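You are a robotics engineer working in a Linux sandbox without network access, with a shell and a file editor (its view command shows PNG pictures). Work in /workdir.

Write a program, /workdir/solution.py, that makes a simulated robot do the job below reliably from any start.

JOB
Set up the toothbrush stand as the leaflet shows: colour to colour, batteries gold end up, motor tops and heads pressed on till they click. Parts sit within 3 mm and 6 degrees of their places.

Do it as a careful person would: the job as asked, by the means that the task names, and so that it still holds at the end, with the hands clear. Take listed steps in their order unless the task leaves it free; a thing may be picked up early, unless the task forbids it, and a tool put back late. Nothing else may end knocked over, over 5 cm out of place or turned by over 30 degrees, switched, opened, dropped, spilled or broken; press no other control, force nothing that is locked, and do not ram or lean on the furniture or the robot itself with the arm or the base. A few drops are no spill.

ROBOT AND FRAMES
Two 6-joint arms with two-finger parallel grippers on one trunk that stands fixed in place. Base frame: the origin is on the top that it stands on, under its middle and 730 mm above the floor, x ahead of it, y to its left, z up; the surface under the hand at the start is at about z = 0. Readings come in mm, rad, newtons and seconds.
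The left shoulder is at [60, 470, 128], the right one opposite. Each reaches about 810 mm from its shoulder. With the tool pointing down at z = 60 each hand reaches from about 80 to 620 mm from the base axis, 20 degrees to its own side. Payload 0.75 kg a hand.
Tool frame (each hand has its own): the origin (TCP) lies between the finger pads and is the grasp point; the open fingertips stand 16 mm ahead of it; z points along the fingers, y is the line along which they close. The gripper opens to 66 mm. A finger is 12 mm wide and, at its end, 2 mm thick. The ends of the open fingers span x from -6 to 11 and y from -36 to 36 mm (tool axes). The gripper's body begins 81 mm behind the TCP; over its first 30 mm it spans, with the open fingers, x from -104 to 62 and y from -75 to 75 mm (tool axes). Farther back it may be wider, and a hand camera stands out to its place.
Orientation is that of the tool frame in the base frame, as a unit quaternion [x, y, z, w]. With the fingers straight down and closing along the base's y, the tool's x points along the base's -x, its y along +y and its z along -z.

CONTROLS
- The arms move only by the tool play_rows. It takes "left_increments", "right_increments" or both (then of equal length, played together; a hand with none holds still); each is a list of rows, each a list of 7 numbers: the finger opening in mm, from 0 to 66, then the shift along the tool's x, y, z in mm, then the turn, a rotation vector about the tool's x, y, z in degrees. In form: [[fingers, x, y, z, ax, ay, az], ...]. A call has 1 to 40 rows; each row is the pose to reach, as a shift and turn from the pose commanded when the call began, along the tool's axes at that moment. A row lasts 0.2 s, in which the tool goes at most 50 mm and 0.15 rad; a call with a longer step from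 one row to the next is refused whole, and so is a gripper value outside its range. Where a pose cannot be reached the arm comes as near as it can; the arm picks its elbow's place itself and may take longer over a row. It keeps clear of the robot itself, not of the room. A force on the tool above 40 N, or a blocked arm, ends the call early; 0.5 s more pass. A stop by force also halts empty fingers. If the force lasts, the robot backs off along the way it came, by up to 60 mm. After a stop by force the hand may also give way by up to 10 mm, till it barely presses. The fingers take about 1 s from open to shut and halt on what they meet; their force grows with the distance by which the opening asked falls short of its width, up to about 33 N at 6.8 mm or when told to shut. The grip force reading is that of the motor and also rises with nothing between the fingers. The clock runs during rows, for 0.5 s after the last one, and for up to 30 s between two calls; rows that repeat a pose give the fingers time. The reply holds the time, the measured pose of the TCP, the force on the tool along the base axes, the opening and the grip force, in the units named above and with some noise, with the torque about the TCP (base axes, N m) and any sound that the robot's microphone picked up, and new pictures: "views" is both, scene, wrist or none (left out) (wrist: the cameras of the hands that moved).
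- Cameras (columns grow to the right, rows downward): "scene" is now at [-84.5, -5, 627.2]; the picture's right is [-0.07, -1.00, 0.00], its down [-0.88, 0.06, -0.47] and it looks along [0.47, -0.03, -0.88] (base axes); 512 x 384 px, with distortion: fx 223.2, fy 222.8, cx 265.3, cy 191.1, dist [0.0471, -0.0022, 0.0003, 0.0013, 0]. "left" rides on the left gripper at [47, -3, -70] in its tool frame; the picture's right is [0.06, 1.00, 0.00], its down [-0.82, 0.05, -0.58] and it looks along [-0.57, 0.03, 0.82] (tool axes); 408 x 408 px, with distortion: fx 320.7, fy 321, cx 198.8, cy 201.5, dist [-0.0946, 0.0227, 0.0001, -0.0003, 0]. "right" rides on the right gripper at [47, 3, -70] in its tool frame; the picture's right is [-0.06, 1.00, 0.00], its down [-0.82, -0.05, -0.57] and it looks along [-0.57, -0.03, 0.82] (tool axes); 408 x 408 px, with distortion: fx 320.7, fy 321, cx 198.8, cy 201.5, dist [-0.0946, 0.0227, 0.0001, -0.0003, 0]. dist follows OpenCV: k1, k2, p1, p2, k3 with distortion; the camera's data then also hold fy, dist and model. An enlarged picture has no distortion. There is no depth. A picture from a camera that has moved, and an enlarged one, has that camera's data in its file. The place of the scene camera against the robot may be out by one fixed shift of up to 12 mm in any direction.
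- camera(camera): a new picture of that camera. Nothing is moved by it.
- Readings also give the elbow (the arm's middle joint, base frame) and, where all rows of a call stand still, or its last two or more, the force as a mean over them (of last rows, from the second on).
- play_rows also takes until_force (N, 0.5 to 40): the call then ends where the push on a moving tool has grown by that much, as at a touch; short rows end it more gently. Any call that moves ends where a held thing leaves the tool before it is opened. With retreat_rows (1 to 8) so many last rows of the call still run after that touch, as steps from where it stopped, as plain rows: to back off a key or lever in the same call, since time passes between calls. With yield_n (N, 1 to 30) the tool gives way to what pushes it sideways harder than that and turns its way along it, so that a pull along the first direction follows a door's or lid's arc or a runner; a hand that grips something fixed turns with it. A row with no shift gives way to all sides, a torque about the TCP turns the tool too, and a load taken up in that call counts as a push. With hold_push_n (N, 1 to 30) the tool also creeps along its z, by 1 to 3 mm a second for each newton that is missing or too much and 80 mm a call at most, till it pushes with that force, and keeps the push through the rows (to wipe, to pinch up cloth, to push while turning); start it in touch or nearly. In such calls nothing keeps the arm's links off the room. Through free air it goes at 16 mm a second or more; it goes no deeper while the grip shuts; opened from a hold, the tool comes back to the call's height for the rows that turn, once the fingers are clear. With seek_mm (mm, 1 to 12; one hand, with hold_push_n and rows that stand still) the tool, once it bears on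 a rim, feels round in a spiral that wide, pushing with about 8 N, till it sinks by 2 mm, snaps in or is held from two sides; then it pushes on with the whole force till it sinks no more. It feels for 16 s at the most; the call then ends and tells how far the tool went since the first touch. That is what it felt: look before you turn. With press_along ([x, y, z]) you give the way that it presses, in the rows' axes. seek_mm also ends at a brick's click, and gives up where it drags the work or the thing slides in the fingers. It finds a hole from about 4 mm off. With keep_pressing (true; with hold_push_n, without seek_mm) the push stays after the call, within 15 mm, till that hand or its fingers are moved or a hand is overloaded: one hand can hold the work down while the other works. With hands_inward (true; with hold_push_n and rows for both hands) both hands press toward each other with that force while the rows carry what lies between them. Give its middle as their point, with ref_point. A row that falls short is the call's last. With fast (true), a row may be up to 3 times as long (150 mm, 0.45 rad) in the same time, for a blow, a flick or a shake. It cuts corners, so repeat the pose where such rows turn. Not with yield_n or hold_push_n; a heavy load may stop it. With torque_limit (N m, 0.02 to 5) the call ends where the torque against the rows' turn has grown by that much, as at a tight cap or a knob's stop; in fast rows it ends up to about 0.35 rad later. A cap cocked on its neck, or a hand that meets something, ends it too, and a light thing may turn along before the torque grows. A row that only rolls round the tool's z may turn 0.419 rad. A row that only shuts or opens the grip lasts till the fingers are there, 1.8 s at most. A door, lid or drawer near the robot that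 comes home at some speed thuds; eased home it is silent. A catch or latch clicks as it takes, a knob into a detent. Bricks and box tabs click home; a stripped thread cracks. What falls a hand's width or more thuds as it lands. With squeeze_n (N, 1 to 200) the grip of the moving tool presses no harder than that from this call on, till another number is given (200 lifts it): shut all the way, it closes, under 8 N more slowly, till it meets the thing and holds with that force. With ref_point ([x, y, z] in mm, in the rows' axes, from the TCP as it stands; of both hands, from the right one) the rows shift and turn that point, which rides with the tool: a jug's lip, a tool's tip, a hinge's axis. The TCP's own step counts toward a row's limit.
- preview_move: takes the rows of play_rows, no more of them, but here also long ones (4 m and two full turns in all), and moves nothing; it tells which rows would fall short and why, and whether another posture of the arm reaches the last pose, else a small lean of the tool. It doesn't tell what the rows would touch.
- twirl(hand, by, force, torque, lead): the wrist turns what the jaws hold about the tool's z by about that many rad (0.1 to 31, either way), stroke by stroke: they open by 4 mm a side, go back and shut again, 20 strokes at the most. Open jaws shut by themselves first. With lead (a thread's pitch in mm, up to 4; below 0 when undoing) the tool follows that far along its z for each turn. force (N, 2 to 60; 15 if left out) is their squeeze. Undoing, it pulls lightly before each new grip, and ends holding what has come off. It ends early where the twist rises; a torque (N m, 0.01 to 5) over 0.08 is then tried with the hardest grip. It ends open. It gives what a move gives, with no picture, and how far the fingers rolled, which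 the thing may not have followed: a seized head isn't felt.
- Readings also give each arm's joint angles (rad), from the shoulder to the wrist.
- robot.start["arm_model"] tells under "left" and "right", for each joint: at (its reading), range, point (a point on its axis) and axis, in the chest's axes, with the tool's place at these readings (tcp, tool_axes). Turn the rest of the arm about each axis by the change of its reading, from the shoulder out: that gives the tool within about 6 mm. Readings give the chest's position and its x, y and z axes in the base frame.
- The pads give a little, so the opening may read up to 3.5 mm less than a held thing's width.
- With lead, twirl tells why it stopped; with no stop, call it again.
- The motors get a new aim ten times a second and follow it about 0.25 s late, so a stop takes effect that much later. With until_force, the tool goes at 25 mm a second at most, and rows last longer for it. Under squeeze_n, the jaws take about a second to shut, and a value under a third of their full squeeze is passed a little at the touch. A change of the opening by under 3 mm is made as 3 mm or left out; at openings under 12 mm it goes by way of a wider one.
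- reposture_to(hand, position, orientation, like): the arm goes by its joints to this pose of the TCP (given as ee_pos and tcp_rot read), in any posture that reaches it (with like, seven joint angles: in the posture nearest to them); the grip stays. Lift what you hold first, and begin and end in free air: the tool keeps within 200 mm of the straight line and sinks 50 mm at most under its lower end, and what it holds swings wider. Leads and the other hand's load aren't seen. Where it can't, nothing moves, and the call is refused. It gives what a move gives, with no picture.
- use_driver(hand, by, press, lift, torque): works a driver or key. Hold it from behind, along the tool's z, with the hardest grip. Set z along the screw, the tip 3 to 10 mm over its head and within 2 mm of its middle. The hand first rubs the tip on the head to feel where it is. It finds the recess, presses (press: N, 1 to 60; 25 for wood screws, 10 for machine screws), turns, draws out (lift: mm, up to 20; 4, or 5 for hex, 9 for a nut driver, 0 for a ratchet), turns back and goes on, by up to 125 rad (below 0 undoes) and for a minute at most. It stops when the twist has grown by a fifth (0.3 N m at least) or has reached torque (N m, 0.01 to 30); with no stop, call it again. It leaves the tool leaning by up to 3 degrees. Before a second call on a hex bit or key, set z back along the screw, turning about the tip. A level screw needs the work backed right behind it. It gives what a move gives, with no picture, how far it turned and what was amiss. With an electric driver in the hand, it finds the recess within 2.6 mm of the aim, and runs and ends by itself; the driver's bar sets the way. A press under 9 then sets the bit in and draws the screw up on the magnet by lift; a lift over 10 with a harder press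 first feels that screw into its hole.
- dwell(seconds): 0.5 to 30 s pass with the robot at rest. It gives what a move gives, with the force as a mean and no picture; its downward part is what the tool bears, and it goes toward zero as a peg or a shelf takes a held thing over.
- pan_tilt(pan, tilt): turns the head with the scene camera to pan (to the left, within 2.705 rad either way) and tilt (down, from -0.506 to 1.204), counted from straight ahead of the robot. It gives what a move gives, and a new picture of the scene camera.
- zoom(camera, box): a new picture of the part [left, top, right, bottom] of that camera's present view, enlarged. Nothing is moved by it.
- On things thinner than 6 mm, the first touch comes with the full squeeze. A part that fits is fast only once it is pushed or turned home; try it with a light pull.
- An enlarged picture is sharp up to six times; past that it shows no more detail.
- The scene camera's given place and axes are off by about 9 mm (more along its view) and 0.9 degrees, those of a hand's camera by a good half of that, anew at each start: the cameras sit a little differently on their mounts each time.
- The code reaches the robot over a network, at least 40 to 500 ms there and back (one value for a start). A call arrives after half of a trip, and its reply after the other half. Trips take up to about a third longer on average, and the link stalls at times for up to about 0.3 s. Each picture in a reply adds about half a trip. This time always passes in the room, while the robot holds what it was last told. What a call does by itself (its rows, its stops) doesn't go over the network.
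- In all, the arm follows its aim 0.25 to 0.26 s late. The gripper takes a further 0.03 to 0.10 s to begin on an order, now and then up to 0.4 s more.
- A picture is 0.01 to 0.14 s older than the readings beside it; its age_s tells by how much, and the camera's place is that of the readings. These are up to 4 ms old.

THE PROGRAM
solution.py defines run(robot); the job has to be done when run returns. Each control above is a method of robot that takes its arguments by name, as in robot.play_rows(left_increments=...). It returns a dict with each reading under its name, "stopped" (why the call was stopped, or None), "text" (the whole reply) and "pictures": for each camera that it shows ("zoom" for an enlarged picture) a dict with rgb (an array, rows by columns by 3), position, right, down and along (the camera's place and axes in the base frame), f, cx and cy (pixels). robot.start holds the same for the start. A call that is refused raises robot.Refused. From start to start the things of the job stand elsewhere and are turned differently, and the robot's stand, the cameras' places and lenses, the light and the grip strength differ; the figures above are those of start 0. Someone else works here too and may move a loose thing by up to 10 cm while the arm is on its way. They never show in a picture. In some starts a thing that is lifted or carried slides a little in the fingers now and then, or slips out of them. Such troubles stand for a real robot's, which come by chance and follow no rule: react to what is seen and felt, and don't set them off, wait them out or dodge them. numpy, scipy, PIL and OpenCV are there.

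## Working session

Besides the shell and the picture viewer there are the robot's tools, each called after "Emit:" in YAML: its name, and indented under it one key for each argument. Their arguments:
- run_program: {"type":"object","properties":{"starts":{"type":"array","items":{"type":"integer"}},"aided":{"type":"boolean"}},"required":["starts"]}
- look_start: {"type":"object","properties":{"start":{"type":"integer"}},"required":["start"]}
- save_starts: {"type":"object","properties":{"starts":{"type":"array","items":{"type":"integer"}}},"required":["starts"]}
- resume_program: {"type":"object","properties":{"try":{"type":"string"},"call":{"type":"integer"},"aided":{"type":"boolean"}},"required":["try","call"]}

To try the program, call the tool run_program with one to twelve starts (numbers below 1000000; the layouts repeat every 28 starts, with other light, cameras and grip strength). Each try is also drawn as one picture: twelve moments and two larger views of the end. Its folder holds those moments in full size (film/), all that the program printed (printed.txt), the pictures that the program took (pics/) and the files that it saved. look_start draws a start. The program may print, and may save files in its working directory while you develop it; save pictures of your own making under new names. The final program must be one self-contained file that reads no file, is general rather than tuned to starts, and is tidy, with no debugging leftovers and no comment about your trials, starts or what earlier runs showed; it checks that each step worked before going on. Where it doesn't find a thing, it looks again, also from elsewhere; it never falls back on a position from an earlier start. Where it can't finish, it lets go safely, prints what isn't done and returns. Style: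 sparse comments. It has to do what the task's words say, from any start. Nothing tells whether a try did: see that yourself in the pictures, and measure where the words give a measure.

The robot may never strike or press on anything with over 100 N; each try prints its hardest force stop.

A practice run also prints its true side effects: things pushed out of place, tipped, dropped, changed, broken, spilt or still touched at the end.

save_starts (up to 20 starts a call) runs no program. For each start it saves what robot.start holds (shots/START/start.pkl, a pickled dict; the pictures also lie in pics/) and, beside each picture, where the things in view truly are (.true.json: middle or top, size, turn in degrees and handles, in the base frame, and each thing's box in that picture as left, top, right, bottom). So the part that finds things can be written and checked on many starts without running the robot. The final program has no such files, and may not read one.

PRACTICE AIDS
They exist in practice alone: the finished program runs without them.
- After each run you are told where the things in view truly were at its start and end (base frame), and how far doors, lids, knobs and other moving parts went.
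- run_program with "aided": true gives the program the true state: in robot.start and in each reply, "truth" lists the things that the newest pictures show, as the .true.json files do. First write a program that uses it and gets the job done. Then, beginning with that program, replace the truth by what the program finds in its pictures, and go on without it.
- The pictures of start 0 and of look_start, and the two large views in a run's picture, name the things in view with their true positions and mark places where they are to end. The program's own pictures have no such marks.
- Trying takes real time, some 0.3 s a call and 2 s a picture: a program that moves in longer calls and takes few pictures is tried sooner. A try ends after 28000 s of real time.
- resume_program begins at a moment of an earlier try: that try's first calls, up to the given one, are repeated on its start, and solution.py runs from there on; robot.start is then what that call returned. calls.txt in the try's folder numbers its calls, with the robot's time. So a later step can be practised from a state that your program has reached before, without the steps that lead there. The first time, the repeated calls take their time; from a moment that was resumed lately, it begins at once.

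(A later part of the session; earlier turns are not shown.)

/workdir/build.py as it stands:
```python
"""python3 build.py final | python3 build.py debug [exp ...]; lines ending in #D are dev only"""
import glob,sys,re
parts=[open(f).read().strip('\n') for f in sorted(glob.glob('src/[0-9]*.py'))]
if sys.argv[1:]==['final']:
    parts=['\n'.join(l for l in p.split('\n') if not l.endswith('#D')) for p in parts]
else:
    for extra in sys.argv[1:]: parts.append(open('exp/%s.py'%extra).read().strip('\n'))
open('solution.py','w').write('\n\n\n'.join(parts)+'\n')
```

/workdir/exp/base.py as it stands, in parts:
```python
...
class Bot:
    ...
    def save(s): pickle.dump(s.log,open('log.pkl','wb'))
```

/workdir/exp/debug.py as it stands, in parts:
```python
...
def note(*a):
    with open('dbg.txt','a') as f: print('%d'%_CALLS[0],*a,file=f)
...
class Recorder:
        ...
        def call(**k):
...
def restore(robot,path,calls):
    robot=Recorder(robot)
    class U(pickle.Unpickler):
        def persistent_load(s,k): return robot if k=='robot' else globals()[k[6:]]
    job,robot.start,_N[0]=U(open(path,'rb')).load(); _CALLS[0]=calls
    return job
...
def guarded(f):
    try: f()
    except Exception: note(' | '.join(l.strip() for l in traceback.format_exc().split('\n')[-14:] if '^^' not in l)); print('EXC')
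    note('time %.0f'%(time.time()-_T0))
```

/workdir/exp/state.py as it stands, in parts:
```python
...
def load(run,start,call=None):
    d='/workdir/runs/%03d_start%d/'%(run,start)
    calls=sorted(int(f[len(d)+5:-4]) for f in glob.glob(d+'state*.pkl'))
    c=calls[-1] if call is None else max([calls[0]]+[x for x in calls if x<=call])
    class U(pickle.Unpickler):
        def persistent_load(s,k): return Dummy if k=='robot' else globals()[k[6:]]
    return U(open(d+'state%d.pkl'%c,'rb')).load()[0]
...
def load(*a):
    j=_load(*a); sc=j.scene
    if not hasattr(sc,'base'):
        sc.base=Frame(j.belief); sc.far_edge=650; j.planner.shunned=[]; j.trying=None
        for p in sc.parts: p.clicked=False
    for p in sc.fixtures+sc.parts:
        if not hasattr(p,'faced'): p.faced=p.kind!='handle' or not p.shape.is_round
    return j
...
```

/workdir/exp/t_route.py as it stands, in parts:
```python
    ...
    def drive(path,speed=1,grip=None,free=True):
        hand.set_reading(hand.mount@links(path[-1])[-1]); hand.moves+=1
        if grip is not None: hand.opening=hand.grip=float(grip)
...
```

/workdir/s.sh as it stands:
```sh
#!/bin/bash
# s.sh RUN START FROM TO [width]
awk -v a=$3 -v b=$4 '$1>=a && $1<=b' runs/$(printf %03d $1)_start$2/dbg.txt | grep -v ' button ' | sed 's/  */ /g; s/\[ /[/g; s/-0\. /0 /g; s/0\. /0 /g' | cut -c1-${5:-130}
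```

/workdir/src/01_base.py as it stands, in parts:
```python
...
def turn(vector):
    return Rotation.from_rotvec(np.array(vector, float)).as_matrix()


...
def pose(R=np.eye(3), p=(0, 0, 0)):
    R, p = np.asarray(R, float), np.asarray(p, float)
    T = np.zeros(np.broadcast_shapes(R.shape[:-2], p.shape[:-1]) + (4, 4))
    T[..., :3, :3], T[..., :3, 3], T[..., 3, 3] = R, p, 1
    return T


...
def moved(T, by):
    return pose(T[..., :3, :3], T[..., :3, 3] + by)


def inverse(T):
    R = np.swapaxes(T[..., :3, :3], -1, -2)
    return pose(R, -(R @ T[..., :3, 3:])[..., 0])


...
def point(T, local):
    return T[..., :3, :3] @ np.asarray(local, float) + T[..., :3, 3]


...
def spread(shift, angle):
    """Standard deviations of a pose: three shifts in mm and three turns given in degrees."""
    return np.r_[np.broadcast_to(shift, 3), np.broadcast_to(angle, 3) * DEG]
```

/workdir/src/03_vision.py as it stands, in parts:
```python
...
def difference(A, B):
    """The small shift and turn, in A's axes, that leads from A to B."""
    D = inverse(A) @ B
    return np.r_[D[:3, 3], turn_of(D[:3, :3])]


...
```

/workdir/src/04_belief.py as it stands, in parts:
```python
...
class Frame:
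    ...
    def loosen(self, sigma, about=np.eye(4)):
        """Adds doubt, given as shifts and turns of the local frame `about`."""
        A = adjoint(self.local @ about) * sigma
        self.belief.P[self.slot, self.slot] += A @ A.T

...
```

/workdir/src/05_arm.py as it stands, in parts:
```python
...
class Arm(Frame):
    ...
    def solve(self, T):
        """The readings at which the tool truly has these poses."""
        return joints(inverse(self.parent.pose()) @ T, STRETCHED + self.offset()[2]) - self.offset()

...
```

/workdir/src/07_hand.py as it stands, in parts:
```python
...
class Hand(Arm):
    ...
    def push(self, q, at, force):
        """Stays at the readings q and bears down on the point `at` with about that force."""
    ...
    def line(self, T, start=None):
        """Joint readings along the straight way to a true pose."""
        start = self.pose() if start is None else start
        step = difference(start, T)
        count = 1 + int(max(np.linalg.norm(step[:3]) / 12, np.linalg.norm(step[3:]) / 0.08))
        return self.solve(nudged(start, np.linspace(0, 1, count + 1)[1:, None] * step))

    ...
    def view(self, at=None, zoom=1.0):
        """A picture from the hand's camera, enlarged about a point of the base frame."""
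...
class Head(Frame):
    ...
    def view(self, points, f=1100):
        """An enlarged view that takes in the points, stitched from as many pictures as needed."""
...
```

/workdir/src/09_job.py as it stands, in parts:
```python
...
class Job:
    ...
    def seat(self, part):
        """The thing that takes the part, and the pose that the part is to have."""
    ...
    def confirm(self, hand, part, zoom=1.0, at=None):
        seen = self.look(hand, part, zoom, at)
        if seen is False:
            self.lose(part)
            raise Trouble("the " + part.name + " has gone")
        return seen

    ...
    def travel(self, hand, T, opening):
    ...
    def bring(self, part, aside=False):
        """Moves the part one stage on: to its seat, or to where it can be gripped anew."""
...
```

```bash
cd /workdir && grep -h "=====.*green head" runs/032_start57/dbg.txt runs/032_start47/dbg.txt | head -3; grep -h "=====.*head" runs/032_start47/dbg.txt | head -4; cat > exp/e12.py <<'E'
def run(robot):
    def f():
        c=('032_start57',653) if robot.start['t']>1010 else ('032_start47',589)
        job=restore(robot,'/workdir/runs/%s/state%d.pkl'%c,c[1])
        rng=np.random.default_rng(1)
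        def true():
            things=_TRUTH[0]['things'] if isinstance(_TRUTH[0],dict) else _TRUTH[0]
            d={t['name'].split()[-1]:np.array(t['centre']) for t in things if t['name'].startswith('green')}
            return (d['head'][2]-171, d['top'][2]-124) if 'head' in d and 'top' in d else (np.nan,np.nan)
        def lower(hand,place,entry):
            part=hand.held
            for trial in range(48):
                aside=turn(EZ*rng.uniform(0,7))@EX*rng.uniform(0,1.5)
                tool=lambda h: moved(place(),aside)@pose(p=EZ*h)@inverse(part.local)
                off=lambda: difference(moved(place(),aside),part.pose())
                if not trial: job.travel(hand,tool(39),hand.opening); job.confirm(hand,part)
                for _ in range(4):
                    hand.drive(hand.line(tool(20)),0.3); job.confirm(hand,part,1,np.zeros(3))
                    if np.hypot(*off()[:2])<1.0: break
                out=[]
                def rec(tag): out.append('%s T%.0f e%.1f l%.1f f%.0f'%(tag,true()[0],off()[2],np.hypot(*off()[:2]),hand.force[2]))
                hand.drive(hand.line(tool(6)),0.15,free=False); rec('in')
                if true()[0]<12:
                    k='ABC'[trial%3]
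                    if k=='A':
                        hand.drive(hand.line(tool(-2)),0.2,free=False); rec('A')
                    if k=='B':
                        hand.push(hand.solve(tool(6)),part.pose()[:3,3],5); rec('B')
                    if k=='C' or true()[0]>8:
                        hand.drive(hand.solve(moved(tool(3),np.vstack([CIRCLE[::30]*3,-EZ]))),0.1,free=False); rec('C')
                note('TRIAL',trial,' | '.join(out),part.clicked)
                if part.clicked or true()[0]<2: raise SystemExit
                hand.drive(hand.line(tool(22)),0.3)
                if true()[1]>2: note('TRIAL lifted',true()); raise SystemExit
                job.seat(part)[0].loosen(spread([0.3,0.3,0],[0.3,0.3,0.3]))
            raise SystemExit
        job.lower=lower
        try: job.bring(job.part('head','green'))
        except SystemExit: pass
    guarded(f)
E
python3 build.py debug e12
```

```text
653 ===== green head 1024s
861 ===== green head 1450s
877 ===== green head 1477s
535 ===== blue head 928s
570 ===== blue head 1001s
589 ===== green head 1032s
630 ===== yellow head 1116s
```

```bash
cd /workdir && sed -n 653p runs/032_start57/calls.txt; sed -n 589p runs/032_start47/calls.txt
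```

```text
653 1034.9 s zoom
589 962.3 s zoom
```

Emit:
resume_program:
  try: "032_start57"
  call: 653
  aided: true

```text
start 57: the program ran to its end; ended at 1081 s after 31 calls; force stops 0; side effects: tb green head is still touched; picture: runs/035_start57/film.png
truly, at the start (base frame, mm): red brush handle middle [388.0, 366.0, 47.0], turned -128.0 degrees; black brush battery middle [384.0, 322.0, 33.0], turned -33.0 degrees; yellow brush handle middle [357.0, 429.0, 47.0], turned -136.0 degrees; black brush battery middle [248.0, 325.0, 33.0], turned -133.0 degrees; green brush handle middle [288.0, 245.0, 47.0], turned 149.0 degrees; black brush battery middle [352.0, 305.0, 33.0], turned 171.0 degrees; blue brush handle middle [295.0, 420.0, 47.0], turned -70.0 degrees; black brush battery middle [474.0, 339.0, 7.0], turned -90.0 degrees; orange rinse beaker middle [478.0, 245.0, 42.0], turned 105.0 degrees; teal toothpaste tube middle [437.0, -209.0, 63.0], turned 72.0 degrees; red motor top middle [409.0, -266.0, 21.0], turned -133.0 degrees; red brush head middle [263.0, -261.0, 41.0], turned -90.0 degrees; yellow motor top middle [371.0, -61.0, 18.0], turned 142.0 degrees; yellow brush head middle [263.0, -207.0, 41.0], turned -90.0 degrees; green motor top middle [316.0, -149.0, 21.0], turned 163.0 degrees; green brush head middle [263.0, -153.0, 41.0], turned -90.0 degrees
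truly, at the end (base frame, mm): red brush handle middle [291.0, 161.0, 55.0], turned -90.0 degrees; black brush battery middle [291.0, 107.0, 83.0], turned -50.0 degrees; yellow brush handle middle [291.0, 107.0, 55.0], turned -89.0 degrees; green brush handle middle [291.0, 53.0, 68.0], turned -90.0 degrees; black brush battery middle [291.0, 53.0, 97.0], turned 162.0 degrees; blue brush handle middle [291.0, -1.0, 55.0], turned -91.0 degrees; black brush battery middle [291.0, -1.0, 83.0], turned 1.0 degrees; orange rinse beaker middle [353.0, 134.0, 54.0], turned -54.0 degrees; teal toothpaste tube middle [353.0, 25.0, 71.0], turned 89.0 degrees; red motor top middle [291.0, 161.0, 124.0], turned -90.0 degrees; red brush head middle [262.0, -258.0, 41.0], turned -91.0 degrees; yellow motor top middle [291.0, 107.0, 124.0], turned -67.0 degrees; yellow brush head middle [262.0, -204.0, 41.0], turned -91.0 degrees; green motor top middle [291.0, 53.0, 137.0], turned -45.0 degrees; green brush head middle [289.0, 55.0, 190.0], turned -91.0 degrees; blue motor top middle [291.0, -1.0, 124.0], turned -76.0 degrees
```

Emit:
resume_program:
  try: "032_start47"
  call: 589
  aided: true

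```text
start 47: the program ran to its end; ended at 978 s after 10 calls; force stops 0; side effects: tb green head is still touched; picture: runs/036_start47/film.png
truly, at the start (base frame, mm): red brush handle middle [336.0, 331.0, 47.0], turned 168.0 degrees; black brush battery middle [310.0, 256.0, 33.0], turned 107.0 degrees; yellow brush handle middle [369.0, 434.0, 13.0], turned 3.0 degrees; black brush battery middle [277.0, 289.0, 33.0], turned 159.0 degrees; green brush handle middle [246.0, 125.0, 13.0], turned 0.0 degrees; black brush battery middle [289.0, 338.0, 33.0], turned 177.0 degrees; blue brush handle middle [315.0, 379.0, 47.0], turned 128.0 degrees; black brush battery middle [371.0, 176.0, 33.0], turned 3.0 degrees; orange rinse beaker middle [416.0, 307.0, 46.0], turned 41.0 degrees; teal toothpaste tube middle [361.0, -355.0, 55.0], turned -139.0 degrees; red motor top middle [476.0, -217.0, 13.0], turned -24.0 degrees; red brush head middle [263.0, -311.0, 41.0], turned -90.0 degrees; yellow motor top middle [490.0, -118.0, 13.0], turned -126.0 degrees; yellow brush head middle [263.0, -257.0, 41.0], turned -90.0 degrees; green motor top middle [347.0, -109.0, 16.0], turned 56.0 degrees; green brush head middle [263.0, -203.0, 41.0], turned -90.0 degrees
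truly, at the end (base frame, mm): red brush handle middle [291.0, 111.0, 55.0], turned -89.0 degrees; black brush battery middle [290.0, 56.0, 83.0], turned 98.0 degrees; yellow brush handle middle [291.0, 57.0, 55.0], turned -90.0 degrees; black brush battery middle [291.0, 3.0, 83.0], turned 149.0 degrees; green brush handle middle [291.0, 3.0, 55.0], turned -90.0 degrees; black brush battery middle [291.0, 112.0, 83.0], turned 175.0 degrees; blue brush handle middle [291.0, -51.0, 55.0], turned -91.0 degrees; black brush battery middle [290.0, -51.0, 83.0], turned 13.0 degrees; orange rinse beaker middle [353.0, 84.0, 54.0], turned 34.0 degrees; teal toothpaste tube middle [353.0, -25.0, 71.0], turned 91.0 degrees; red motor top middle [291.0, 111.0, 124.0], turned -105.0 degrees; red brush head middle [263.0, -310.0, 41.0], turned -90.0 degrees; yellow motor top middle [291.0, 57.0, 124.0], turned 36.0 degrees; yellow brush head middle [263.0, -256.0, 41.0], turned -90.0 degrees; green motor top middle [291.0, 3.0, 124.0], turned 155.0 degrees; green brush head middle [263.0, -203.0, 83.0], turned -88.0 degrees
EXC
```

```bash
cd /workdir && for r in runs/035_* runs/036_*; do echo $r; grep -h "TRIAL\|Error\|TROUB" $r/dbg.txt | sed 's/^[0-9]* TRIAL //; s/False//' | cut -c1-100; done
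```

```text
runs/035_start57
0 in T16 e15.5 l5.0 f10 
1 in T10 e9.9 l2.6 f8 | B T6 e5.9 l0.3 f9 
lifted (np.float64(19.0), np.float64(13.0))
runs/036_start47
```

```bash
cd /workdir && tail -3 runs/036_start47/dbg.txt | cut -c1-200; grep -h "=====.*green head" runs/032_start46/dbg.txt | head -1; sed -n 450p runs/032_start46/calls.txt; cat > exp/e12.py <<'E'
def run(robot):
    def f():
        t=robot.start['t']
        c=('032_start57',653) if t>1050 else ('032_start47',589) if t>950 else ('032_start46',427)
        job=restore(robot,'/workdir/runs/%s/state%d.pkl'%c,c[1])
        def true():
            things=_TRUTH[0]['things'] if isinstance(_TRUTH[0],dict) else _TRUTH[0]
            d={t['name'].split()[-1]:np.array(t['centre']) for t in things if t['name'].startswith('green')}
            return d['head']-d['top']-[0,0,47] if 'head' in d and 'top' in d else np.nan
        job.hands[0].call('dwell',seconds=0.5)
        at=point(job.part('top','green').pose(),EZ*52)
        hand=min(job.hands,key=lambda h:np.linalg.norm(h.pose()[:3,3]-at)); hand.aim=None; hand.grip=0
        hand.view(); start=hand.pose()
        for force in (2,3,4,5,6,7,8,9,10,11,12,14,16):
            sunk=max(start[2,3]-hand.pose()[2,3],0)
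            hand.push(hand.solve(moved(start,-EZ*sunk)),at,force)
            print(force,true(),'%.1f %.0f'%(start[2,3]-hand.pose()[2,3],hand.force[2]),end=' | ')
            if true()[2]<2: break
    guarded(f)
E
python3 build.py debug e12; ls runs/032_start46/state4*
```

```text
599   v193 True d [-0.4  0.2 -0.7  1.2  0.2  3.1] cam 0.0 n1 handle true z55 yaw -90 tilt 0 est z55 yaw -90.7 tilt 0 | head true z83 yaw -88 tilt 1 est z82 yaw -87.9 tilt 1
599 Traceback (most recent call last): | File "solution.py", line 2738, in guarded | try: f() | File "solution.py", line 2780, in f | try: job.bring(job.part('head','green')) | File "solution.py", lin
599 time 435
427 ===== green head 719s
450 728.9 s zoom
runs/032_start46/state402.pkl
runs/032_start46/state427.pkl
runs/032_start46/state469.pkl
runs/032_start46/state493.pkl
```

Emit:
resume_program:
  try: "032_start57"
  call: 677
  aided: true

```text
start 57: the program ran to its end; ended at 1092 s after 16 calls; force stops 0; side effects: tb green head is still touched; picture: runs/037_start57/film.png
truly, at the start (base frame, mm): red brush handle middle [388.0, 366.0, 47.0], turned -128.0 degrees; black brush battery middle [384.0, 322.0, 33.0], turned -33.0 degrees; yellow brush handle middle [357.0, 429.0, 47.0], turned -136.0 degrees; black brush battery middle [248.0, 325.0, 33.0], turned -133.0 degrees; green brush handle middle [288.0, 245.0, 47.0], turned 149.0 degrees; black brush battery middle [352.0, 305.0, 33.0], turned 171.0 degrees; blue brush handle middle [295.0, 420.0, 47.0], turned -70.0 degrees; black brush battery middle [474.0, 339.0, 7.0], turned -90.0 degrees; orange rinse beaker middle [478.0, 245.0, 42.0], turned 105.0 degrees; teal toothpaste tube middle [437.0, -209.0, 63.0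], turned 72.0 degrees; red motor top middle [409.0, -266.0, 21.0], turned -133.0 degrees; red brush head middle [263.0, -261.0, 41.0], turned -90.0 degrees; yellow motor top middle [371.0, -61.0, 18.0], turned 142.0 degrees; yellow brush head middle [263.0, -207.0, 41.0], turned -90.0 degrees; green motor top middle [316.0, -149.0, 21.0], turned 163.0 degrees; green brush head middle [263.0, -153.0, 41.0], turned -90.0 degrees
truly, at the end (base frame, mm): red brush handle middle [291.0, 161.0, 55.0], turned -90.0 degrees; yellow brush handle middle [291.0, 107.0, 55.0], turned -89.0 degrees; green brush handle middle [291.0, 52.0, 55.0], turned -90.0 degrees; blue brush handle middle [291.0, -1.0, 55.0], turned -91.0 degrees; orange rinse beaker middle [353.0, 134.0, 54.0], turned -54.0 degrees; teal toothpaste tube middle [353.0, 25.0, 71.0], turned 89.0 degrees; red motor top middle [291.0, 161.0, 124.0], turned -90.0 degrees; red brush head middle [263.0, -259.0, 41.0], turned -90.0 degrees; yellow motor top middle [291.0, 107.0, 124.0], turned -67.0 degrees; yellow brush head middle [263.0, -205.0, 41.0], turned -90.0 degrees; green motor top middle [291.0, 50.0, 124.0], turned -46.0 degrees; green brush head middle [289.0, 51.0, 175.0], turned -91.0 degrees; blue motor top middle [291.0, -1.0, 124.0], turned -76.0 degrees; blue brush head middle [290.0, -1.0, 171.0], turned -86.0 degrees; family toothbrush stand middle [325.0, 80.0, 22.0], turned -90.0 degrees; brush head board middle [335.0, -179.0, 11.0], turned -90.0 degrees
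2 [-2.  2. 10.] -0.1 4 | 3 [-2.  2. 10.] 0.0 6 | 4 [-2.  1.  7.] 3.1 2 | 5 [-2.  1.  7.] 3.0 9 | 6 [-2.  1.  7.] 3.1 12 | 7 [-2.  1.  7.] 3.3 10 | 8 [-2.  1.  7.] 3.2 13 | 9 [-2.  1.  7.] 3.3 13 | 10 [-2.  2.  6.] 4.0 12 | 11 [-2.  1.  6.] 4.2 13 | 12 [-2.  1.  5.] 4.7 14 | 14 [-2.  1.  5.] 5.3 16 | 16 [-2.  1.  4.] 5.9 17 |
```

Emit:
resume_program:
  try: "032_start47"
  call: 611
  aided: true

```text
start 47: the program ran to its end; ended at 1015 s after 13 calls; force stops 0; side effects: tb green head is still touched; picture: runs/038_start47/film.png
truly, at the start (base frame, mm): red brush handle middle [336.0, 331.0, 47.0], turned 168.0 degrees; black brush battery middle [310.0, 256.0, 33.0], turned 107.0 degrees; yellow brush handle middle [369.0, 434.0, 13.0], turned 3.0 degrees; black brush battery middle [277.0, 289.0, 33.0], turned 159.0 degrees; green brush handle middle [246.0, 125.0, 13.0], turned 0.0 degrees; black brush battery middle [289.0, 338.0, 33.0], turned 177.0 degrees; blue brush handle middle [315.0, 379.0, 47.0], turned 128.0 degrees; black brush battery middle [371.0, 176.0, 33.0], turned 3.0 degrees; orange rinse beaker middle [416.0, 307.0, 46.0], turned 41.0 degrees; teal toothpaste tube middle [361.0, -355.0, 55.0], turned -139.0 degrees; red motor top middle [476.0, -217.0, 13.0], turned -24.0 degrees; red brush head middle [263.0, -311.0, 41.0], turned -90.0 degrees; yellow motor top middle [490.0, -118.0, 13.0], turned -126.0 degrees; yellow brush head middle [263.0, -257.0, 41.0], turned -90.0 degrees; green motor top middle [347.0, -109.0, 16.0], turned 56.0 degrees; green brush head middle [263.0, -203.0, 41.0], turned -90.0 degrees
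truly, at the end (base frame, mm): red brush handle middle [291.0, 111.0, 55.0], turned -89.0 degrees; yellow brush handle middle [291.0, 57.0, 55.0], turned -90.0 degrees; green brush handle middle [291.0, 3.0, 55.0], turned -90.0 degrees; blue brush handle middle [291.0, -51.0, 55.0], turned -91.0 degrees; orange rinse beaker middle [353.0, 84.0, 54.0], turned 34.0 degrees; teal toothpaste tube middle [353.0, -25.0, 71.0], turned 91.0 degrees; red motor top middle [291.0, 111.0, 124.0], turned -105.0 degrees; red brush head middle [263.0, -310.0, 41.0], turned -90.0 degrees; yellow motor top middle [291.0, 57.0, 124.0], turned 36.0 degrees; yellow brush head middle [263.0, -256.0, 41.0], turned -90.0 degrees; green motor top middle [291.0, 2.0, 124.0], turned 155.0 degrees; green brush head middle [289.0, 3.0, 172.0], turned -91.0 degrees; blue motor top middle [291.0, -51.0, 124.0], turned -132.0 degrees; blue brush head middle [289.0, -51.0, 171.0], turned -94.0 degrees; family toothbrush stand middle [325.0, 30.0, 22.0], turned -90.0 degrees; brush head board middle [334.0, -229.0, 11.0], turned -90.0 degrees
2 [-2.  1. 10.] 0.2 7 | 3 [-2.  1.  9.] 1.0 -0 | 4 [-2.  1.  9.] 0.7 6 | 5 [-2.  1.  7.] 3.2 5 | 6 [-2.  1.  5.] 5.0 12 | 7 [-2.  1.  4.] 5.4 8 | 8 [-2.  0.  5.] 5.9 7 | 9 [-2.  0.  5.] 5.9 11 | 10 [-2.  1.  5.] 6.2 9 | 11 [-2.  1.  1.] 9.3 11 |
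```

Emit:
resume_program:
  try: "032_start46"
  call: 450
  aided: true

```text
start 46: the program ran to its end; ended at 743 s after 13 calls; force stops 0; side effects: tb green head is still touched; picture: runs/039_start46/film.png
truly, at the start (base frame, mm): red brush handle middle [333.0, 205.0, 47.0], turned 35.0 degrees; black brush battery middle [252.0, 274.0, 33.0], turned -6.0 degrees; yellow brush handle middle [307.0, 348.0, 47.0], turned 51.0 degrees; black brush battery middle [234.0, 306.0, 33.0], turned 43.0 degrees; green brush handle middle [401.0, 335.0, 47.0], turned -176.0 degrees; black brush battery middle [334.0, 299.0, 33.0], turned -135.0 degrees; blue brush handle middle [285.0, 275.0, 47.0], turned -93.0 degrees; black brush battery middle [289.0, 152.0, 33.0], turned -114.0 degrees; orange rinse beaker middle [428.0, 158.0, 43.0], turned 83.0 degrees; teal toothpaste tube middle [366.0, -295.0, 63.0], turned 12.0 degrees; red motor top middle [133.0, -121.0, 13.0], turned -38.0 degrees; red brush head middle [213.0, -361.0, 41.0], turned -90.0 degrees; yellow motor top middle [375.0, -126.0, 13.0], turned 73.0 degrees; yellow brush head middle [213.0, -307.0, 41.0], turned -90.0 degrees; green motor top middle [386.0, -222.0, 21.0], turned 91.0 degrees; green brush head middle [213.0, -253.0, 41.0], turned -90.0 degrees
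truly, at the end (base frame, mm): red brush handle middle [241.0, 61.0, 55.0], turned -90.0 degrees; yellow brush handle middle [241.0, 7.0, 55.0], turned -91.0 degrees; green brush handle middle [241.0, -46.0, 55.0], turned -91.0 degrees; black brush battery middle [241.0, -101.0, 83.0], turned 144.0 degrees; blue brush handle middle [241.0, -101.0, 55.0], turned -92.0 degrees; orange rinse beaker middle [303.0, 35.0, 54.0], turned -76.0 degrees; teal toothpaste tube middle [303.0, -74.0, 71.0], turned -90.0 degrees; red motor top middle [241.0, 61.0, 124.0], turned 98.0 degrees; red brush head middle [213.0, -361.0, 41.0], turned -90.0 degrees; yellow motor top middle [241.0, 7.0, 124.0], turned -160.0 degrees; yellow brush head middle [213.0, -307.0, 41.0], turned -90.0 degrees; green motor top middle [241.0, -46.0, 123.0], turned -151.0 degrees; green brush head middle [239.0, -46.0, 171.0], turned -94.0 degrees; blue motor top middle [241.0, -101.0, 124.0], turned 15.0 degrees; blue brush head middle [213.0, -199.0, 41.0], turned -90.0 degrees; family toothbrush stand middle [275.0, -20.0, 22.0], turned -90.0 degrees
2 [-2. -1. 10.] -0.3 5 | 3 [-2. -1.  7.] 1.9 3 | 4 [-2.  0.  6.] 3.5 10 | 5 [-2.  0.  5.] 4.6 12 | 6 [-2.  1.  5.] 5.1 9 | 7 [-2.  0.  5.] 5.2 13 | 8 [-2.  0.  5.] 5.7 10 | 9 [-2.  0.  5.] 5.7 14 | 10 [-2.  0.  2.] 7.5 12 | 11 [-2.  0.  1.] 9.6 13 |
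```

```bash
cd /workdir && grep Traceback runs/036_start47/dbg.txt | rev | cut -c1-400 | rev
```

```text
bash: rev: command not found
bash: rev: command not found
```

```bash
cd /workdir && grep Traceback runs/036_start47/dbg.txt | tr '|' '\n' | tail -5 | cut -c1-200; ./s.sh 32 59 46 68 130 | grep -v button;  ./s.sh 32 59 415 437 130 | grep -v button; ./s.sh 32 59 496 520 130; ./s.sh 32 59 590 600 230 | grep REVIEW
```

```text
 k = self.choose(hand, poses, left) 
 File "solution.py", line 2293, in choose 
 raise Trouble("nowhere to put the " + part.name) 
 <run_path>.Trouble: nowhere to put the green head 
 
48 v13 True d [-1.1 0.6 -0.8 0.3 0.3 0 ] cam 0.2 n2 
48 SET tube [2. -1.3 0.5 0.4] False
48 ===== beaker 103s
48 plan beaker cost 0.7 left tilt -15 at 43 room 20.0
48 hover at 60
52 GLANCE red top 14
52 TROUBLE the red top has been moved
66 LOST red top
66 survey 15 missing ['red top']
66 ===== beaker 129s
66 plan beaker cost 0.7 left tilt -15 at 43 room 20.0
66 hover at 60
417 v121 True d [-0.3 0.4 0.7 -0.1 0.3 0 ] cam 0.9 n8 
417 SET yellow top [0.1 -0.2 0.2 0 ] True
417 ===== blue top 726s
419 v122 True d [-4.6 -11.7 -12.5 2.4 -1.1 -0.2] cam 2.6 n1 
419 plan blue top cost 6.8 right tilt -40 at 18 room 6.4
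419 hover at 45
421 GLANCE red head 123
421 TROUBLE the red head has been moved
435 LOST red head
435 survey 124 missing ['red top']
435 ===== blue top 753s
437 v125 True d [1.2 0.1 0.5 0.1 -0.2 0.1] cam 1.2 n1 
437 plan blue top cost 8.6 right tilt -59 at 21 room 4.3
437 hover at 45
497 seek red top False 149
500 seek red top True 150
500 ===== red top 867s
502 v151 False d [0.4 -1.3 0.3 -0.2 0 0.1] cam 0.9 n8 GONE red top 
502 TROUBLE the red top has gone
516 survey 152 missing ['red top']
516 ===== red top 890s
518 seek red top False 153
520 seek red top False 154
```

```bash
cd /workdir && python3 -c "
from PIL import Image
ims=[Image.open('runs/032_start59/v%03d.jpg'%n) for n in (1,15)]
W=Image.new('RGB',(1600,900))
for i,im in enumerate(ims):
    w,h=im.size; W.paste(im.crop((w-1000,200,w,h-100)).resize((800,int(0.8*(h-300)))),(800*i,0))
fs=sorted(__import__('glob').glob('runs/032_start59/film/*'))
for i,f in enumerate(fs[:4]): W.paste(Image.open(f).resize((400,300)),(400*i,600))
W.save('/tmp/a.png'); print(fs[:4])"; ./s.sh 32 59 17 48 110 | grep -v "button\|  v\| v[0-9]"
```

```text
['runs/032_start59/film/00_0s.png', 'runs/032_start59/film/01_60s.png', 'runs/032_start59/film/02_96s.png', 'runs/032_start59/film/03_159s.png']
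17 survey 1 missing []
21 calibrated [-0.1 0.2 -0.4 -0.6 -1.5 -0.4] [3.6 -7.7 2.9]
28 calibrated [-0.5 -0.4 0.5 0.4 1. 0.6] [0.1 -3.9 8. ]
28 ===== tube 71s
28 plan tube cost 0.5 right tilt 0 at 61 room 20.0
28 hover at 75
32 plan tube cost 0.5 right tilt 0 at 61 room 20.0
32 hover at 75
36 at grasp [-0.7 -0.3 0.5 0.4 -0.1 -0.1]
37 closed 35.1 want 38.7 19.6
39 goes to 0 [352.9 -78.3 16.6] left 0.0
43 hover [0.7 -1.4 22.5 0 0.3 -0.2]
44 entered [-0.1 1. 7.4 -0.1 -0.1 -0.3] [1. 0.7 4. ]
45 down [1.2 0.9 -0.4 0.2 -0.2 0.3] [4. 5.9 10.6]
48 SET tube [2. -1.3 0.5 0.4] False
48 ===== beaker 103s
48 plan beaker cost 0.7 left tilt -15 at 43 room 20.0
48 hover at 60
```

View /tmp/a.png

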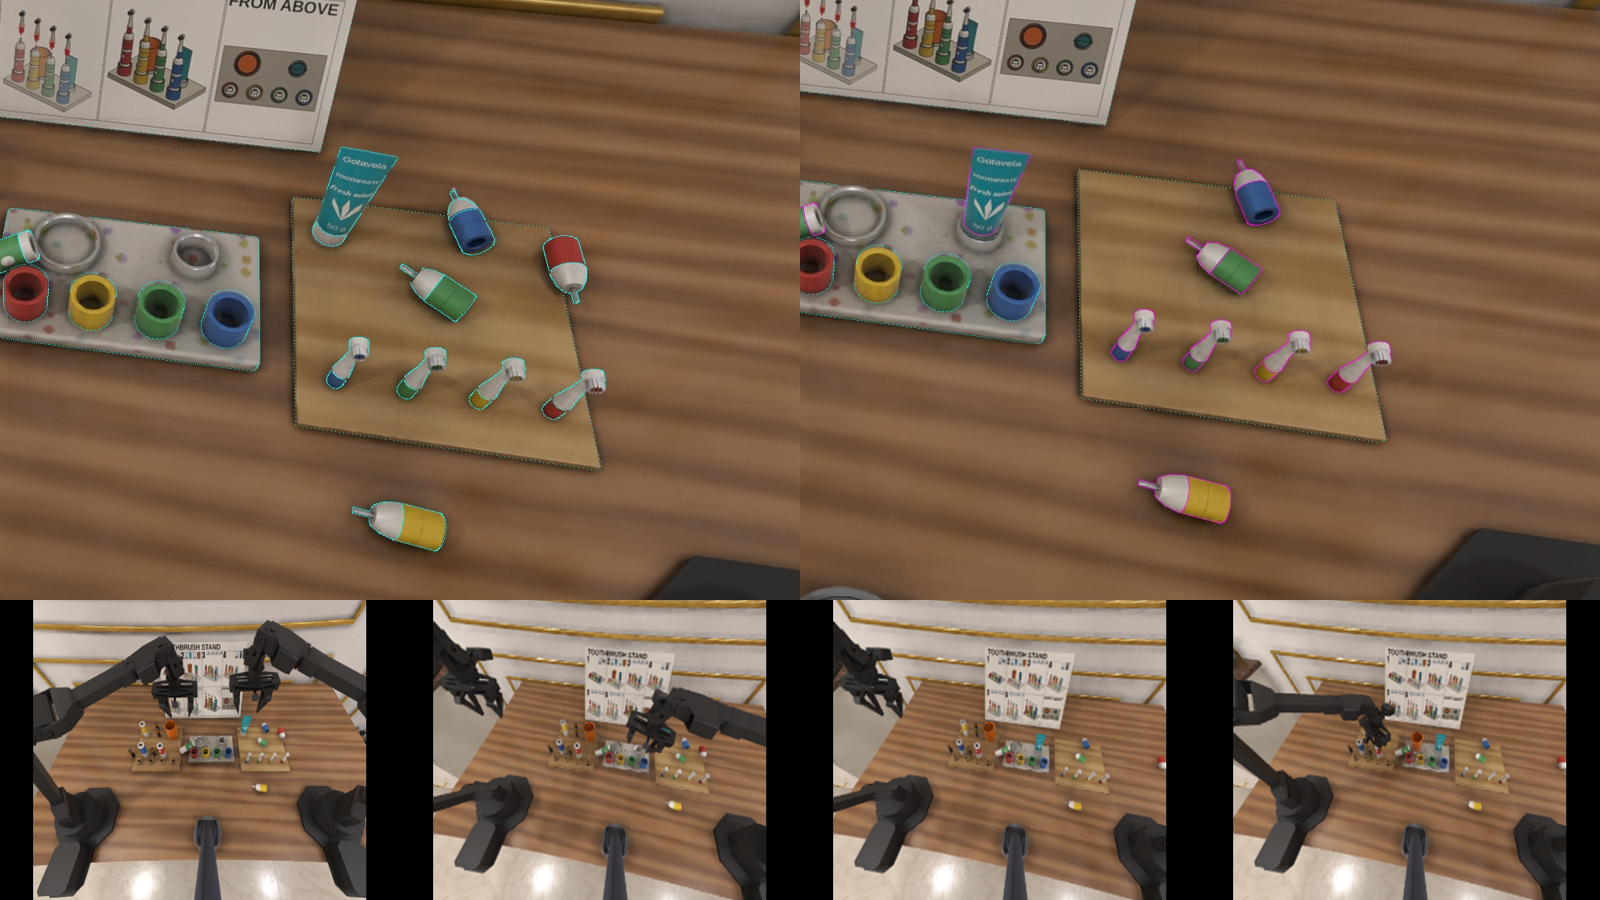

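```bash
cd /workdir && cat exp/state.py | head -20; cat > /tmp/t10.py <<'E'
import pickle,glob,numpy as np
for d in sorted(glob.glob('/workdir/runs/0[23]*_start*/log.pkl')):
    f=open(d,'rb'); L=[]
    try:
        while 1: L.append(pickle.load(f))
    except Exception: pass
    for i,(n,k,r) in enumerate(L):
        if r.get('stopped') and 'left the tool' in r['stopped']:
            side='left' if 'left_increments' in k else 'right'
            j=i
            while j>0 and 'squeeze_n' not in L[j][1]: j-=1
            print(d[14:25],i+1,'calls after grip',i-j,r['stopped'][8:16],'of',len(k[side+'_increments']),'moved',np.round(np.subtract(r[side+'_ee_pos'],L[j][2][side+'_ee_pos'])),'w',L[j][2][side+'_gripper_width'])
E
python3 /tmp/t10.py; sed -n 330,546p src/06_scene.py
```

```text
exec(open('/workdir/exp/replay.py').read())
exec(open('/workdir/exp/debug.py').read().split('class Recorder')[1].join(['class Recorder','']).split('def guarded')[0])
_CALLS=[0];_N=[0]
class Dummy:
    start=None; Refused=Exception
def load(run,start,call=None):
    d='/workdir/runs/%03d_start%d/'%(run,start)
    calls=sorted(int(f[len(d)+5:-4]) for f in glob.glob(d+'state*.pkl'))
    c=calls[-1] if call is None else max([calls[0]]+[x for x in calls if x<=call])
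    class U(pickle.Unpickler):
        def persistent_load(s,k): return Dummy if k=='robot' else globals()[k[6:]]
    return U(open(d+'state%d.pkl'%c,'rb')).load()[0]
def calls(run,start):
    f=open('/workdir/runs/%03d_start%d/log.pkl'%(run,start),'rb'); out=[None]
    while 1:
        try: out.append(pickle.load(f))
        except EOFError: return out
_load=load
def load(*a):
    j=_load(*a); sc=j.scene
020_start6/ 275 calls after grip 1 in row 6 of 6 moved [ 0. -0. 42.] w 12.9
023_start19 203 calls after grip 1 in row 6 of 6 moved [ 0. -2. 40.] w 24.8
031_start33 189 calls after grip 1 in row 6 of 6 moved [-1. -2. 39.] w 24.0
031_start33 518 calls after grip 1 in row 6 of 6 moved [ 2.  0. 40.] w 25.0
031_start44 378 calls after grip 1 in row 6 of 6 moved [ 3. -0. 40.] w 24.9
031_start44 406 calls after grip 1 in row 6 of 6 moved [-0.  0. 40.] w 24.5
032_start41 135 calls after grip 3 in row 1 of 25 moved [-1.  1. 45.] w 24.1
032_start57 132 calls after grip 1 in row 6 of 6 moved [ 0. -0. 40.] w 24.1
032_start57 183 calls after grip 1 in row 6 of 6 moved [-1.  0. 43.] w 24.1
032_start57 256 calls after grip 1 in row 6 of 6 moved [ 0. -3. 43.] w 12.5
                own = view.cell[at]
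                hidden = (AGREEMENT[own, colours[0]] > -0.5) & (cell[at] != BLANK)
                if shape not in fixed or colours[0] not in (WHITE, OTHER):
                    cell[at] = np.where(hidden, BLANK, cell[at])
                else:
                    cell[at] = np.where(hidden, own + BLANK + 1, cell[at])
        return cell

    def guesses(self, view, thing, cell, upright):
        """Likely poses in the base frame, bred from pixels of the thing's key colour."""
        rng, camera = np.random.default_rng(0), view.camera.pose()
        eye, is_part = camera[:3, 3], thing in self.parts
        step = max(2, int(view.f / max(eye[2] * 1.2, 60) * (0.4 * thing.girth[0, 1] if is_part else 12)))
        keyed = cv2.blur(AGREEMENT[:, thing.key][cell], (step, step))[::step, ::step]
        rays = view.rays(np.argwhere(keyed > 0.25)[:, ::-1] * step) @ camera[:3, :3].T
        rays = rays[rays[:, 2] < -0.15]

        def settle(rays, R):
            height = -(R[:, 2] @ (thing.shape.corners[::4] - thing.spot).T).min(1)
            z = height
            for _ in range(1 + is_part):
                poses = pose(R, eye + rays * ((z - eye[2]) / rays[:, 2])[:, None] - R @ thing.spot)
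                z = height + self.ground(point(poses, thing.shape.middle))
            return poses

        if self.leaflet.state != "lost":
            rays = rays[self.leaflet.distance(eye + rays * (thing.spot[2] + 15 - eye[2]) / rays[:, 2:]) > 0]
        if not len(rays):
            return []
        few = is_part and upright
        count = int(np.clip(50 * len(rays), 2000, 12000)) // (1 + 2 * few)
        rays, R = rays[rng.integers(len(rays), size=count)], thing.rests(rng, count, upright)
        for width in (0.6, 0.35, 0.2, 0):
            poses = settle(rays, R)
            scores = np.concatenate([skin_scores(view, thing.shape, some, slice(None, None, 6), cell)
                                     for some in np.array_split(inverse(camera) @ poses, 8)])
            scores[~self.is_possible(thing, poses, 8)] = -np.inf
            order, families, places = np.argsort(-scores), [], []
            while len(order) and len(families) < (9 if width else 6) - 3 * few and scores[order[0]] > 0:
                apart = np.linalg.norm(point(poses[order] - poses[order[0]], thing.spot), axis=1)
                alike = (apart < thing.shape.radius * 0.6) & (R[order, :, 2] @ R[order[0], :, 2] > 0.93)
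                families.append(np.resize(order[alike][:3], 120))
                places.append(point(poses[order[0]], thing.spot))
                crowded = (np.linalg.norm(places - places[-1], axis=1) < thing.shape.radius).sum() > 3
                order = order[~(alike | crowded & (apart < thing.shape.radius))]
            if not families or not width:
                return [poses[family[0]] for family in families]
            parents = np.concatenate(families)
            noise = rng.normal(size=(len(parents), 6)) * width
            noise[np.arange(len(parents)) % 120 < 3] = 0
            rays = unit(rays[parents] + noise[:, :3] * 2 * step / view.f)
            R = about(EZ, noise[:, 3] * (0.3 if is_part else 0.1)) @ R[parents] \
                @ about(EZ, noise[:, 4] * is_part)

    def is_possible(self, thing, poses, slack):
        """Whether the poses are on the table and keep out of the other things."""
        spots = point(poses, thing.spot)
        possible = self.on_table(spots, 0 if thing in self.parts else 60)
        if thing in self.boards and self.stand.state != "lost":
            side = 1 if thing is self.boards[0] else -1
            possible &= (spots[:, 1] - self.stand.pose()[1, 3]) * side > BOARD_HALF
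        if len(thing.girth):
            beads, radii = thing.beads()
            beads, radii = apply(poses, beads[::3]), radii[::3]
            for other in self.fixtures[:2] if len(poses) > 1 else self.known([thing] + self.boards):
                if other.state != "lost":
                    possible &= (other.distance(beads) > radii - slack).all(1)
        return possible

    def gap_below(self, thing, T):
        """How far the thing floats over all that could bear it; below 0, how far it is sunk."""
        points = apply(T, np.vstack([thing.shape.corners[::4], thing.shape.skin[0][::6]]))
        floats = min([(points[:, 2] - self.ground(points, 2)).min()]
                     + [other.distance(points).min() + 3 for other in self.known([thing] + self.boards)])
        return max(floats, 0) + min((points[:, 2] - self.ground(points, -3, 1)).min(), 0)

    def rest_at(self, thing, T, free):
        """Starts the thing afresh, resting about at T; `free` widens what the table leaves open."""
        middle, upright = point(T, thing.shape.middle), tilt_of(T) < 0.1
        roll, span = 0 if thing.shape.is_round else 20, 20 if upright else thing.shape.radius
        at_edge = self.ground(middle[None], span)[0] != self.ground(middle[None], -span)[0]
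        if thing is self.leaflet:
            sigma = spread([15, 15, 2], [0.5, 1.5, 6])
        elif thing in self.fixtures:
            sigma = spread([15, 15, 0.3], [0.1, 0.1, 6])
        elif upright:
            sigma = spread([7, 7, 0.5 + 4 * at_edge], [0.7, 0.7, roll])
        else:
            level = abs(T[2, 2]) < 0.03 and not at_edge
            sigma = spread([7, 7, 2 if level else 5], [1 + roll, 5 if level else 12, 12])
        thing.put(None, T)
        thing.loosen(sigma * [free, free, 1, 1, 1, np.sqrt(free)],
                     inverse(T) @ pose(frame(EZ, EX if upright else T[:3, 2]), middle))

    def search(self, view, thing):
        """Looks for a lost thing in the view. True if found."""
        if thing.kind == "handle":
            thing.forget_front()
        cell, others = self.unexplained(view), self.solids(view, thing)
        camera, shape = view.camera.pose(), thing.shape

        def judge(guess):
            for again in (True, False):
                self.rest_at(thing, guess, 1)
                prior, T = self.belief.doubt(view.camera, thing), inverse(camera) @ guess
                start = align(view, shape, T, prior, slice(None, None, 2), cell, 100)
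                fit = fit_edges(view, shape, T, prior, start, others, 5 if thing in self.parts else 16)
                if fit is None:
                    return 0, guess, fit
                fitted = camera @ fit[0]
                gap = self.gap_below(thing, fitted) if thing in self.parts else 0
                if not (again and abs(gap) > 2.5 and fit[2] > 0.5):
                    break
                ray = point(fitted, shape.middle) - camera[:3, 3]
                guess = moved(fitted, ray * gap / max(-ray[2], 1))
            agreement, area = skin_agreement(view, shape, fit[0], others)
            score = skin_scores(view, shape, fit[0][None], cell=cell)[0]
            if DEBUG: print('   ',thing.name,point(camera@fit[0],shape.middle).round(),'tilt %d/%d found %.2f agree %.2f score %d area %d gap %.1f'%(tilt_of(guess)/DEG,tilt_of(camera@fit[0])/DEG,fit[2],agreement,score,area,gap),again)  #D
            good = fit[2] > 0.5 and agreement > 0.9 - fit[2] and abs(gap) < 5 + camera[2, 3] / 50 \
                and score > max(100, area * (0.12 if thing in self.fixtures[1:] else 0.3)) \
                and self.is_possible(thing, fitted[None], 7)[0]
            return good * score * fit[2] ** 2 * (1.2 if tilt_of(guess) < 0.1 else 1), guess, fit

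        def best_of(guesses):
            return max(map(judge, guesses), key=lambda verdict: verdict[0], default=(0, None, None))

        guesses = self.guesses(view, thing, cell, True)
        if thing in self.parts:
            guesses += self.guesses(view, thing, cell, False)
        merit, guess, fit = best_of(guesses)
        if merit and thing.kind == "head":
            merit, guess, fit = best_of(guess @ flat(0, 0, AROUND[::4, None]))
        if merit:
            self.rest_at(thing, guess, 20)
            thing.state = "loose"
            self.take_in(view, thing, fit, others)
        return merit > 0

    def try_at(self, view, part, T, leaning=False):
        """Sees whether a lost part stands at T, or leans with its foot near T, turned any way."""
        if part.kind == "handle":
            part.forget_front()
        shape, others, camera = part.shape, self.solids(view, part), view.camera.pose()
        sigma = spread([0.7, 0.7, 2], [1.5, 1.5, 20 * (not shape.is_round)])
        starts = T @ flat(0, 0, AROUND[::len(AROUND) if shape.is_round else 3, None])
        if leaning:
            sigma, cell = sigma * [3, 3, 1, 3, 3, 1], self.unexplained(view)
            prior = np.diag(spread([2, 2, 4], [20, 20, 0]) ** 2)
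            starts = [camera @ align(view, shape, start, prior, cell=cell, count=600)
                      for start in inverse(camera) @ starts]

        def judge(start):
            part.put(None, start, sigma)
            prior = self.belief.doubt(view.camera, part)
            fit = self.measure(view, part, inverse(camera) @ start, prior, others)
            good = fit and fit[2] > 0.65 and skin_agreement(view, shape, fit[0], others)[0] > 0.3
            return fit[2] if good else 0, start, fit

        merit, start, fit = max(map(judge, starts), key=lambda verdict: verdict[0])
        if not merit:
            return False
        part.put(None, start @ flat(0, 0, yaw_of(inverse(start) @ camera @ fit[0])), sigma)
        prior, expected = self.belief.doubt(view.camera, part), inverse(camera) @ part.pose()
        part.state = "loose"
        self.take_in(view, part, fit_edges(view, shape, expected, prior, fit[0], others, 3) or fit, others)
        return True

    def search_again(self, view, thing, at=None):
        """Looks for the thing at a pose or anywhere; if it is not found, all stays as it was."""
        before = dict(vars(thing)), self.belief.P.copy()
        thing.state = "lost"
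        if self.search(view, thing) if at is None else self.try_at(view, thing, at):
            return True
        vars(thing).update(before[0])
        self.belief.P = before[1]
        return False


def button_scores(view, handle, T, others):
    """For each direction round a handle: how much its white button seems to be there."""
    rows = np.array([-3, -1.5, 0, 1.5, 3, -13])
    seen = apply(T, CIRCLE * 13.5 + EZ * (BUTTON_Z + rows[:, None, None]))
    facing = unit(inverse(T)[:3, 3] - EZ * BUTTON_Z - CIRCLE * 13.5)
    clear = in_sight(view, seen, others) & ((facing * CIRCLE).sum(1) > 0.1) \
        & ((unit(facing * [1, 1, 0]) * CIRCLE).sum(1) > 0.3)
    clear &= first_hits(unit(seen[2]), [(handle.shape, T)])[2] != WHITE
    agree = AGREEMENT[view.cells_at(view.project(seen))]
    white = (agree[..., WHITE] - agree[..., handle.key]) / 2
    white = (white[:-1] - (white[-1] * clear[-1] + 0.5).clip(0)) * clear[:-1]
    apart = np.abs(wrap(np.arange(360)[:, None] - np.arange(360), 360))
    inside = apart < 20 * np.sqrt(1 - (rows[:-1, None, None] / 6) ** 2)
    return np.einsum("rab,rb->a", inside, white) / inside[:, 0].sum()


def tuft_scores(view, head, T, others):
    """For each direction round a head: how much its coloured middle tufts seem to be there."""
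    face = np.array([sideways(9.9, BRUSH_Z, radius) for radius in (1.2, 2.2, 3, 4.6, 5.4)])
    seen = apply(T @ flat(0, 0, np.arange(360)[:, None] * DEG), face.reshape(-1, 3))
    rgb = cv2.remap(view.rgb, np.float32(view.project(seen)), None, cv2.INTER_LINEAR) + 0.1
    tints = 2 * np.log(rgb[..., :2] / rgb[..., 1:])
    tints -= np.median(tints[:, 3 * SIDES:], 1, keepdims=True)
    way = TINT[head.key, :2] - TINT[WHITE, :2]
    tinge = np.clip((tints @ way - np.abs(tints @ [way[1], -way[0]])) / (0.7 * way @ way), 0, 1)
    score = tinge[:, :3 * SIDES].mean(1) - tinge[:, 3 * SIDES:].mean(1)
    facing = CIRCLE @ unit(inverse(T)[:3, 3] - EZ * BRUSH_Z)
    clear = in_sight(view, seen[:, 3 * SIDES::8], others).all(1) & (facing > 0.2)
    return clear * (score - 0.5 * (score < 0.1) * (facing > 0.35))


def borne_out(view, shape, fit, others):
    """Whether the picture has enough of the edges and colours that a fit calls for."""
    return fit and fit[2] > 0.5 and skin_agreement(view, shape, fit[0], others)[0] > min(0.1, 1.4 - 2 * fit[2])


def surprise(fit, expected, prior):
    """The squared distance of a fit from the expected pose, in standard deviations."""
    T, (H, y), _ = fit
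```

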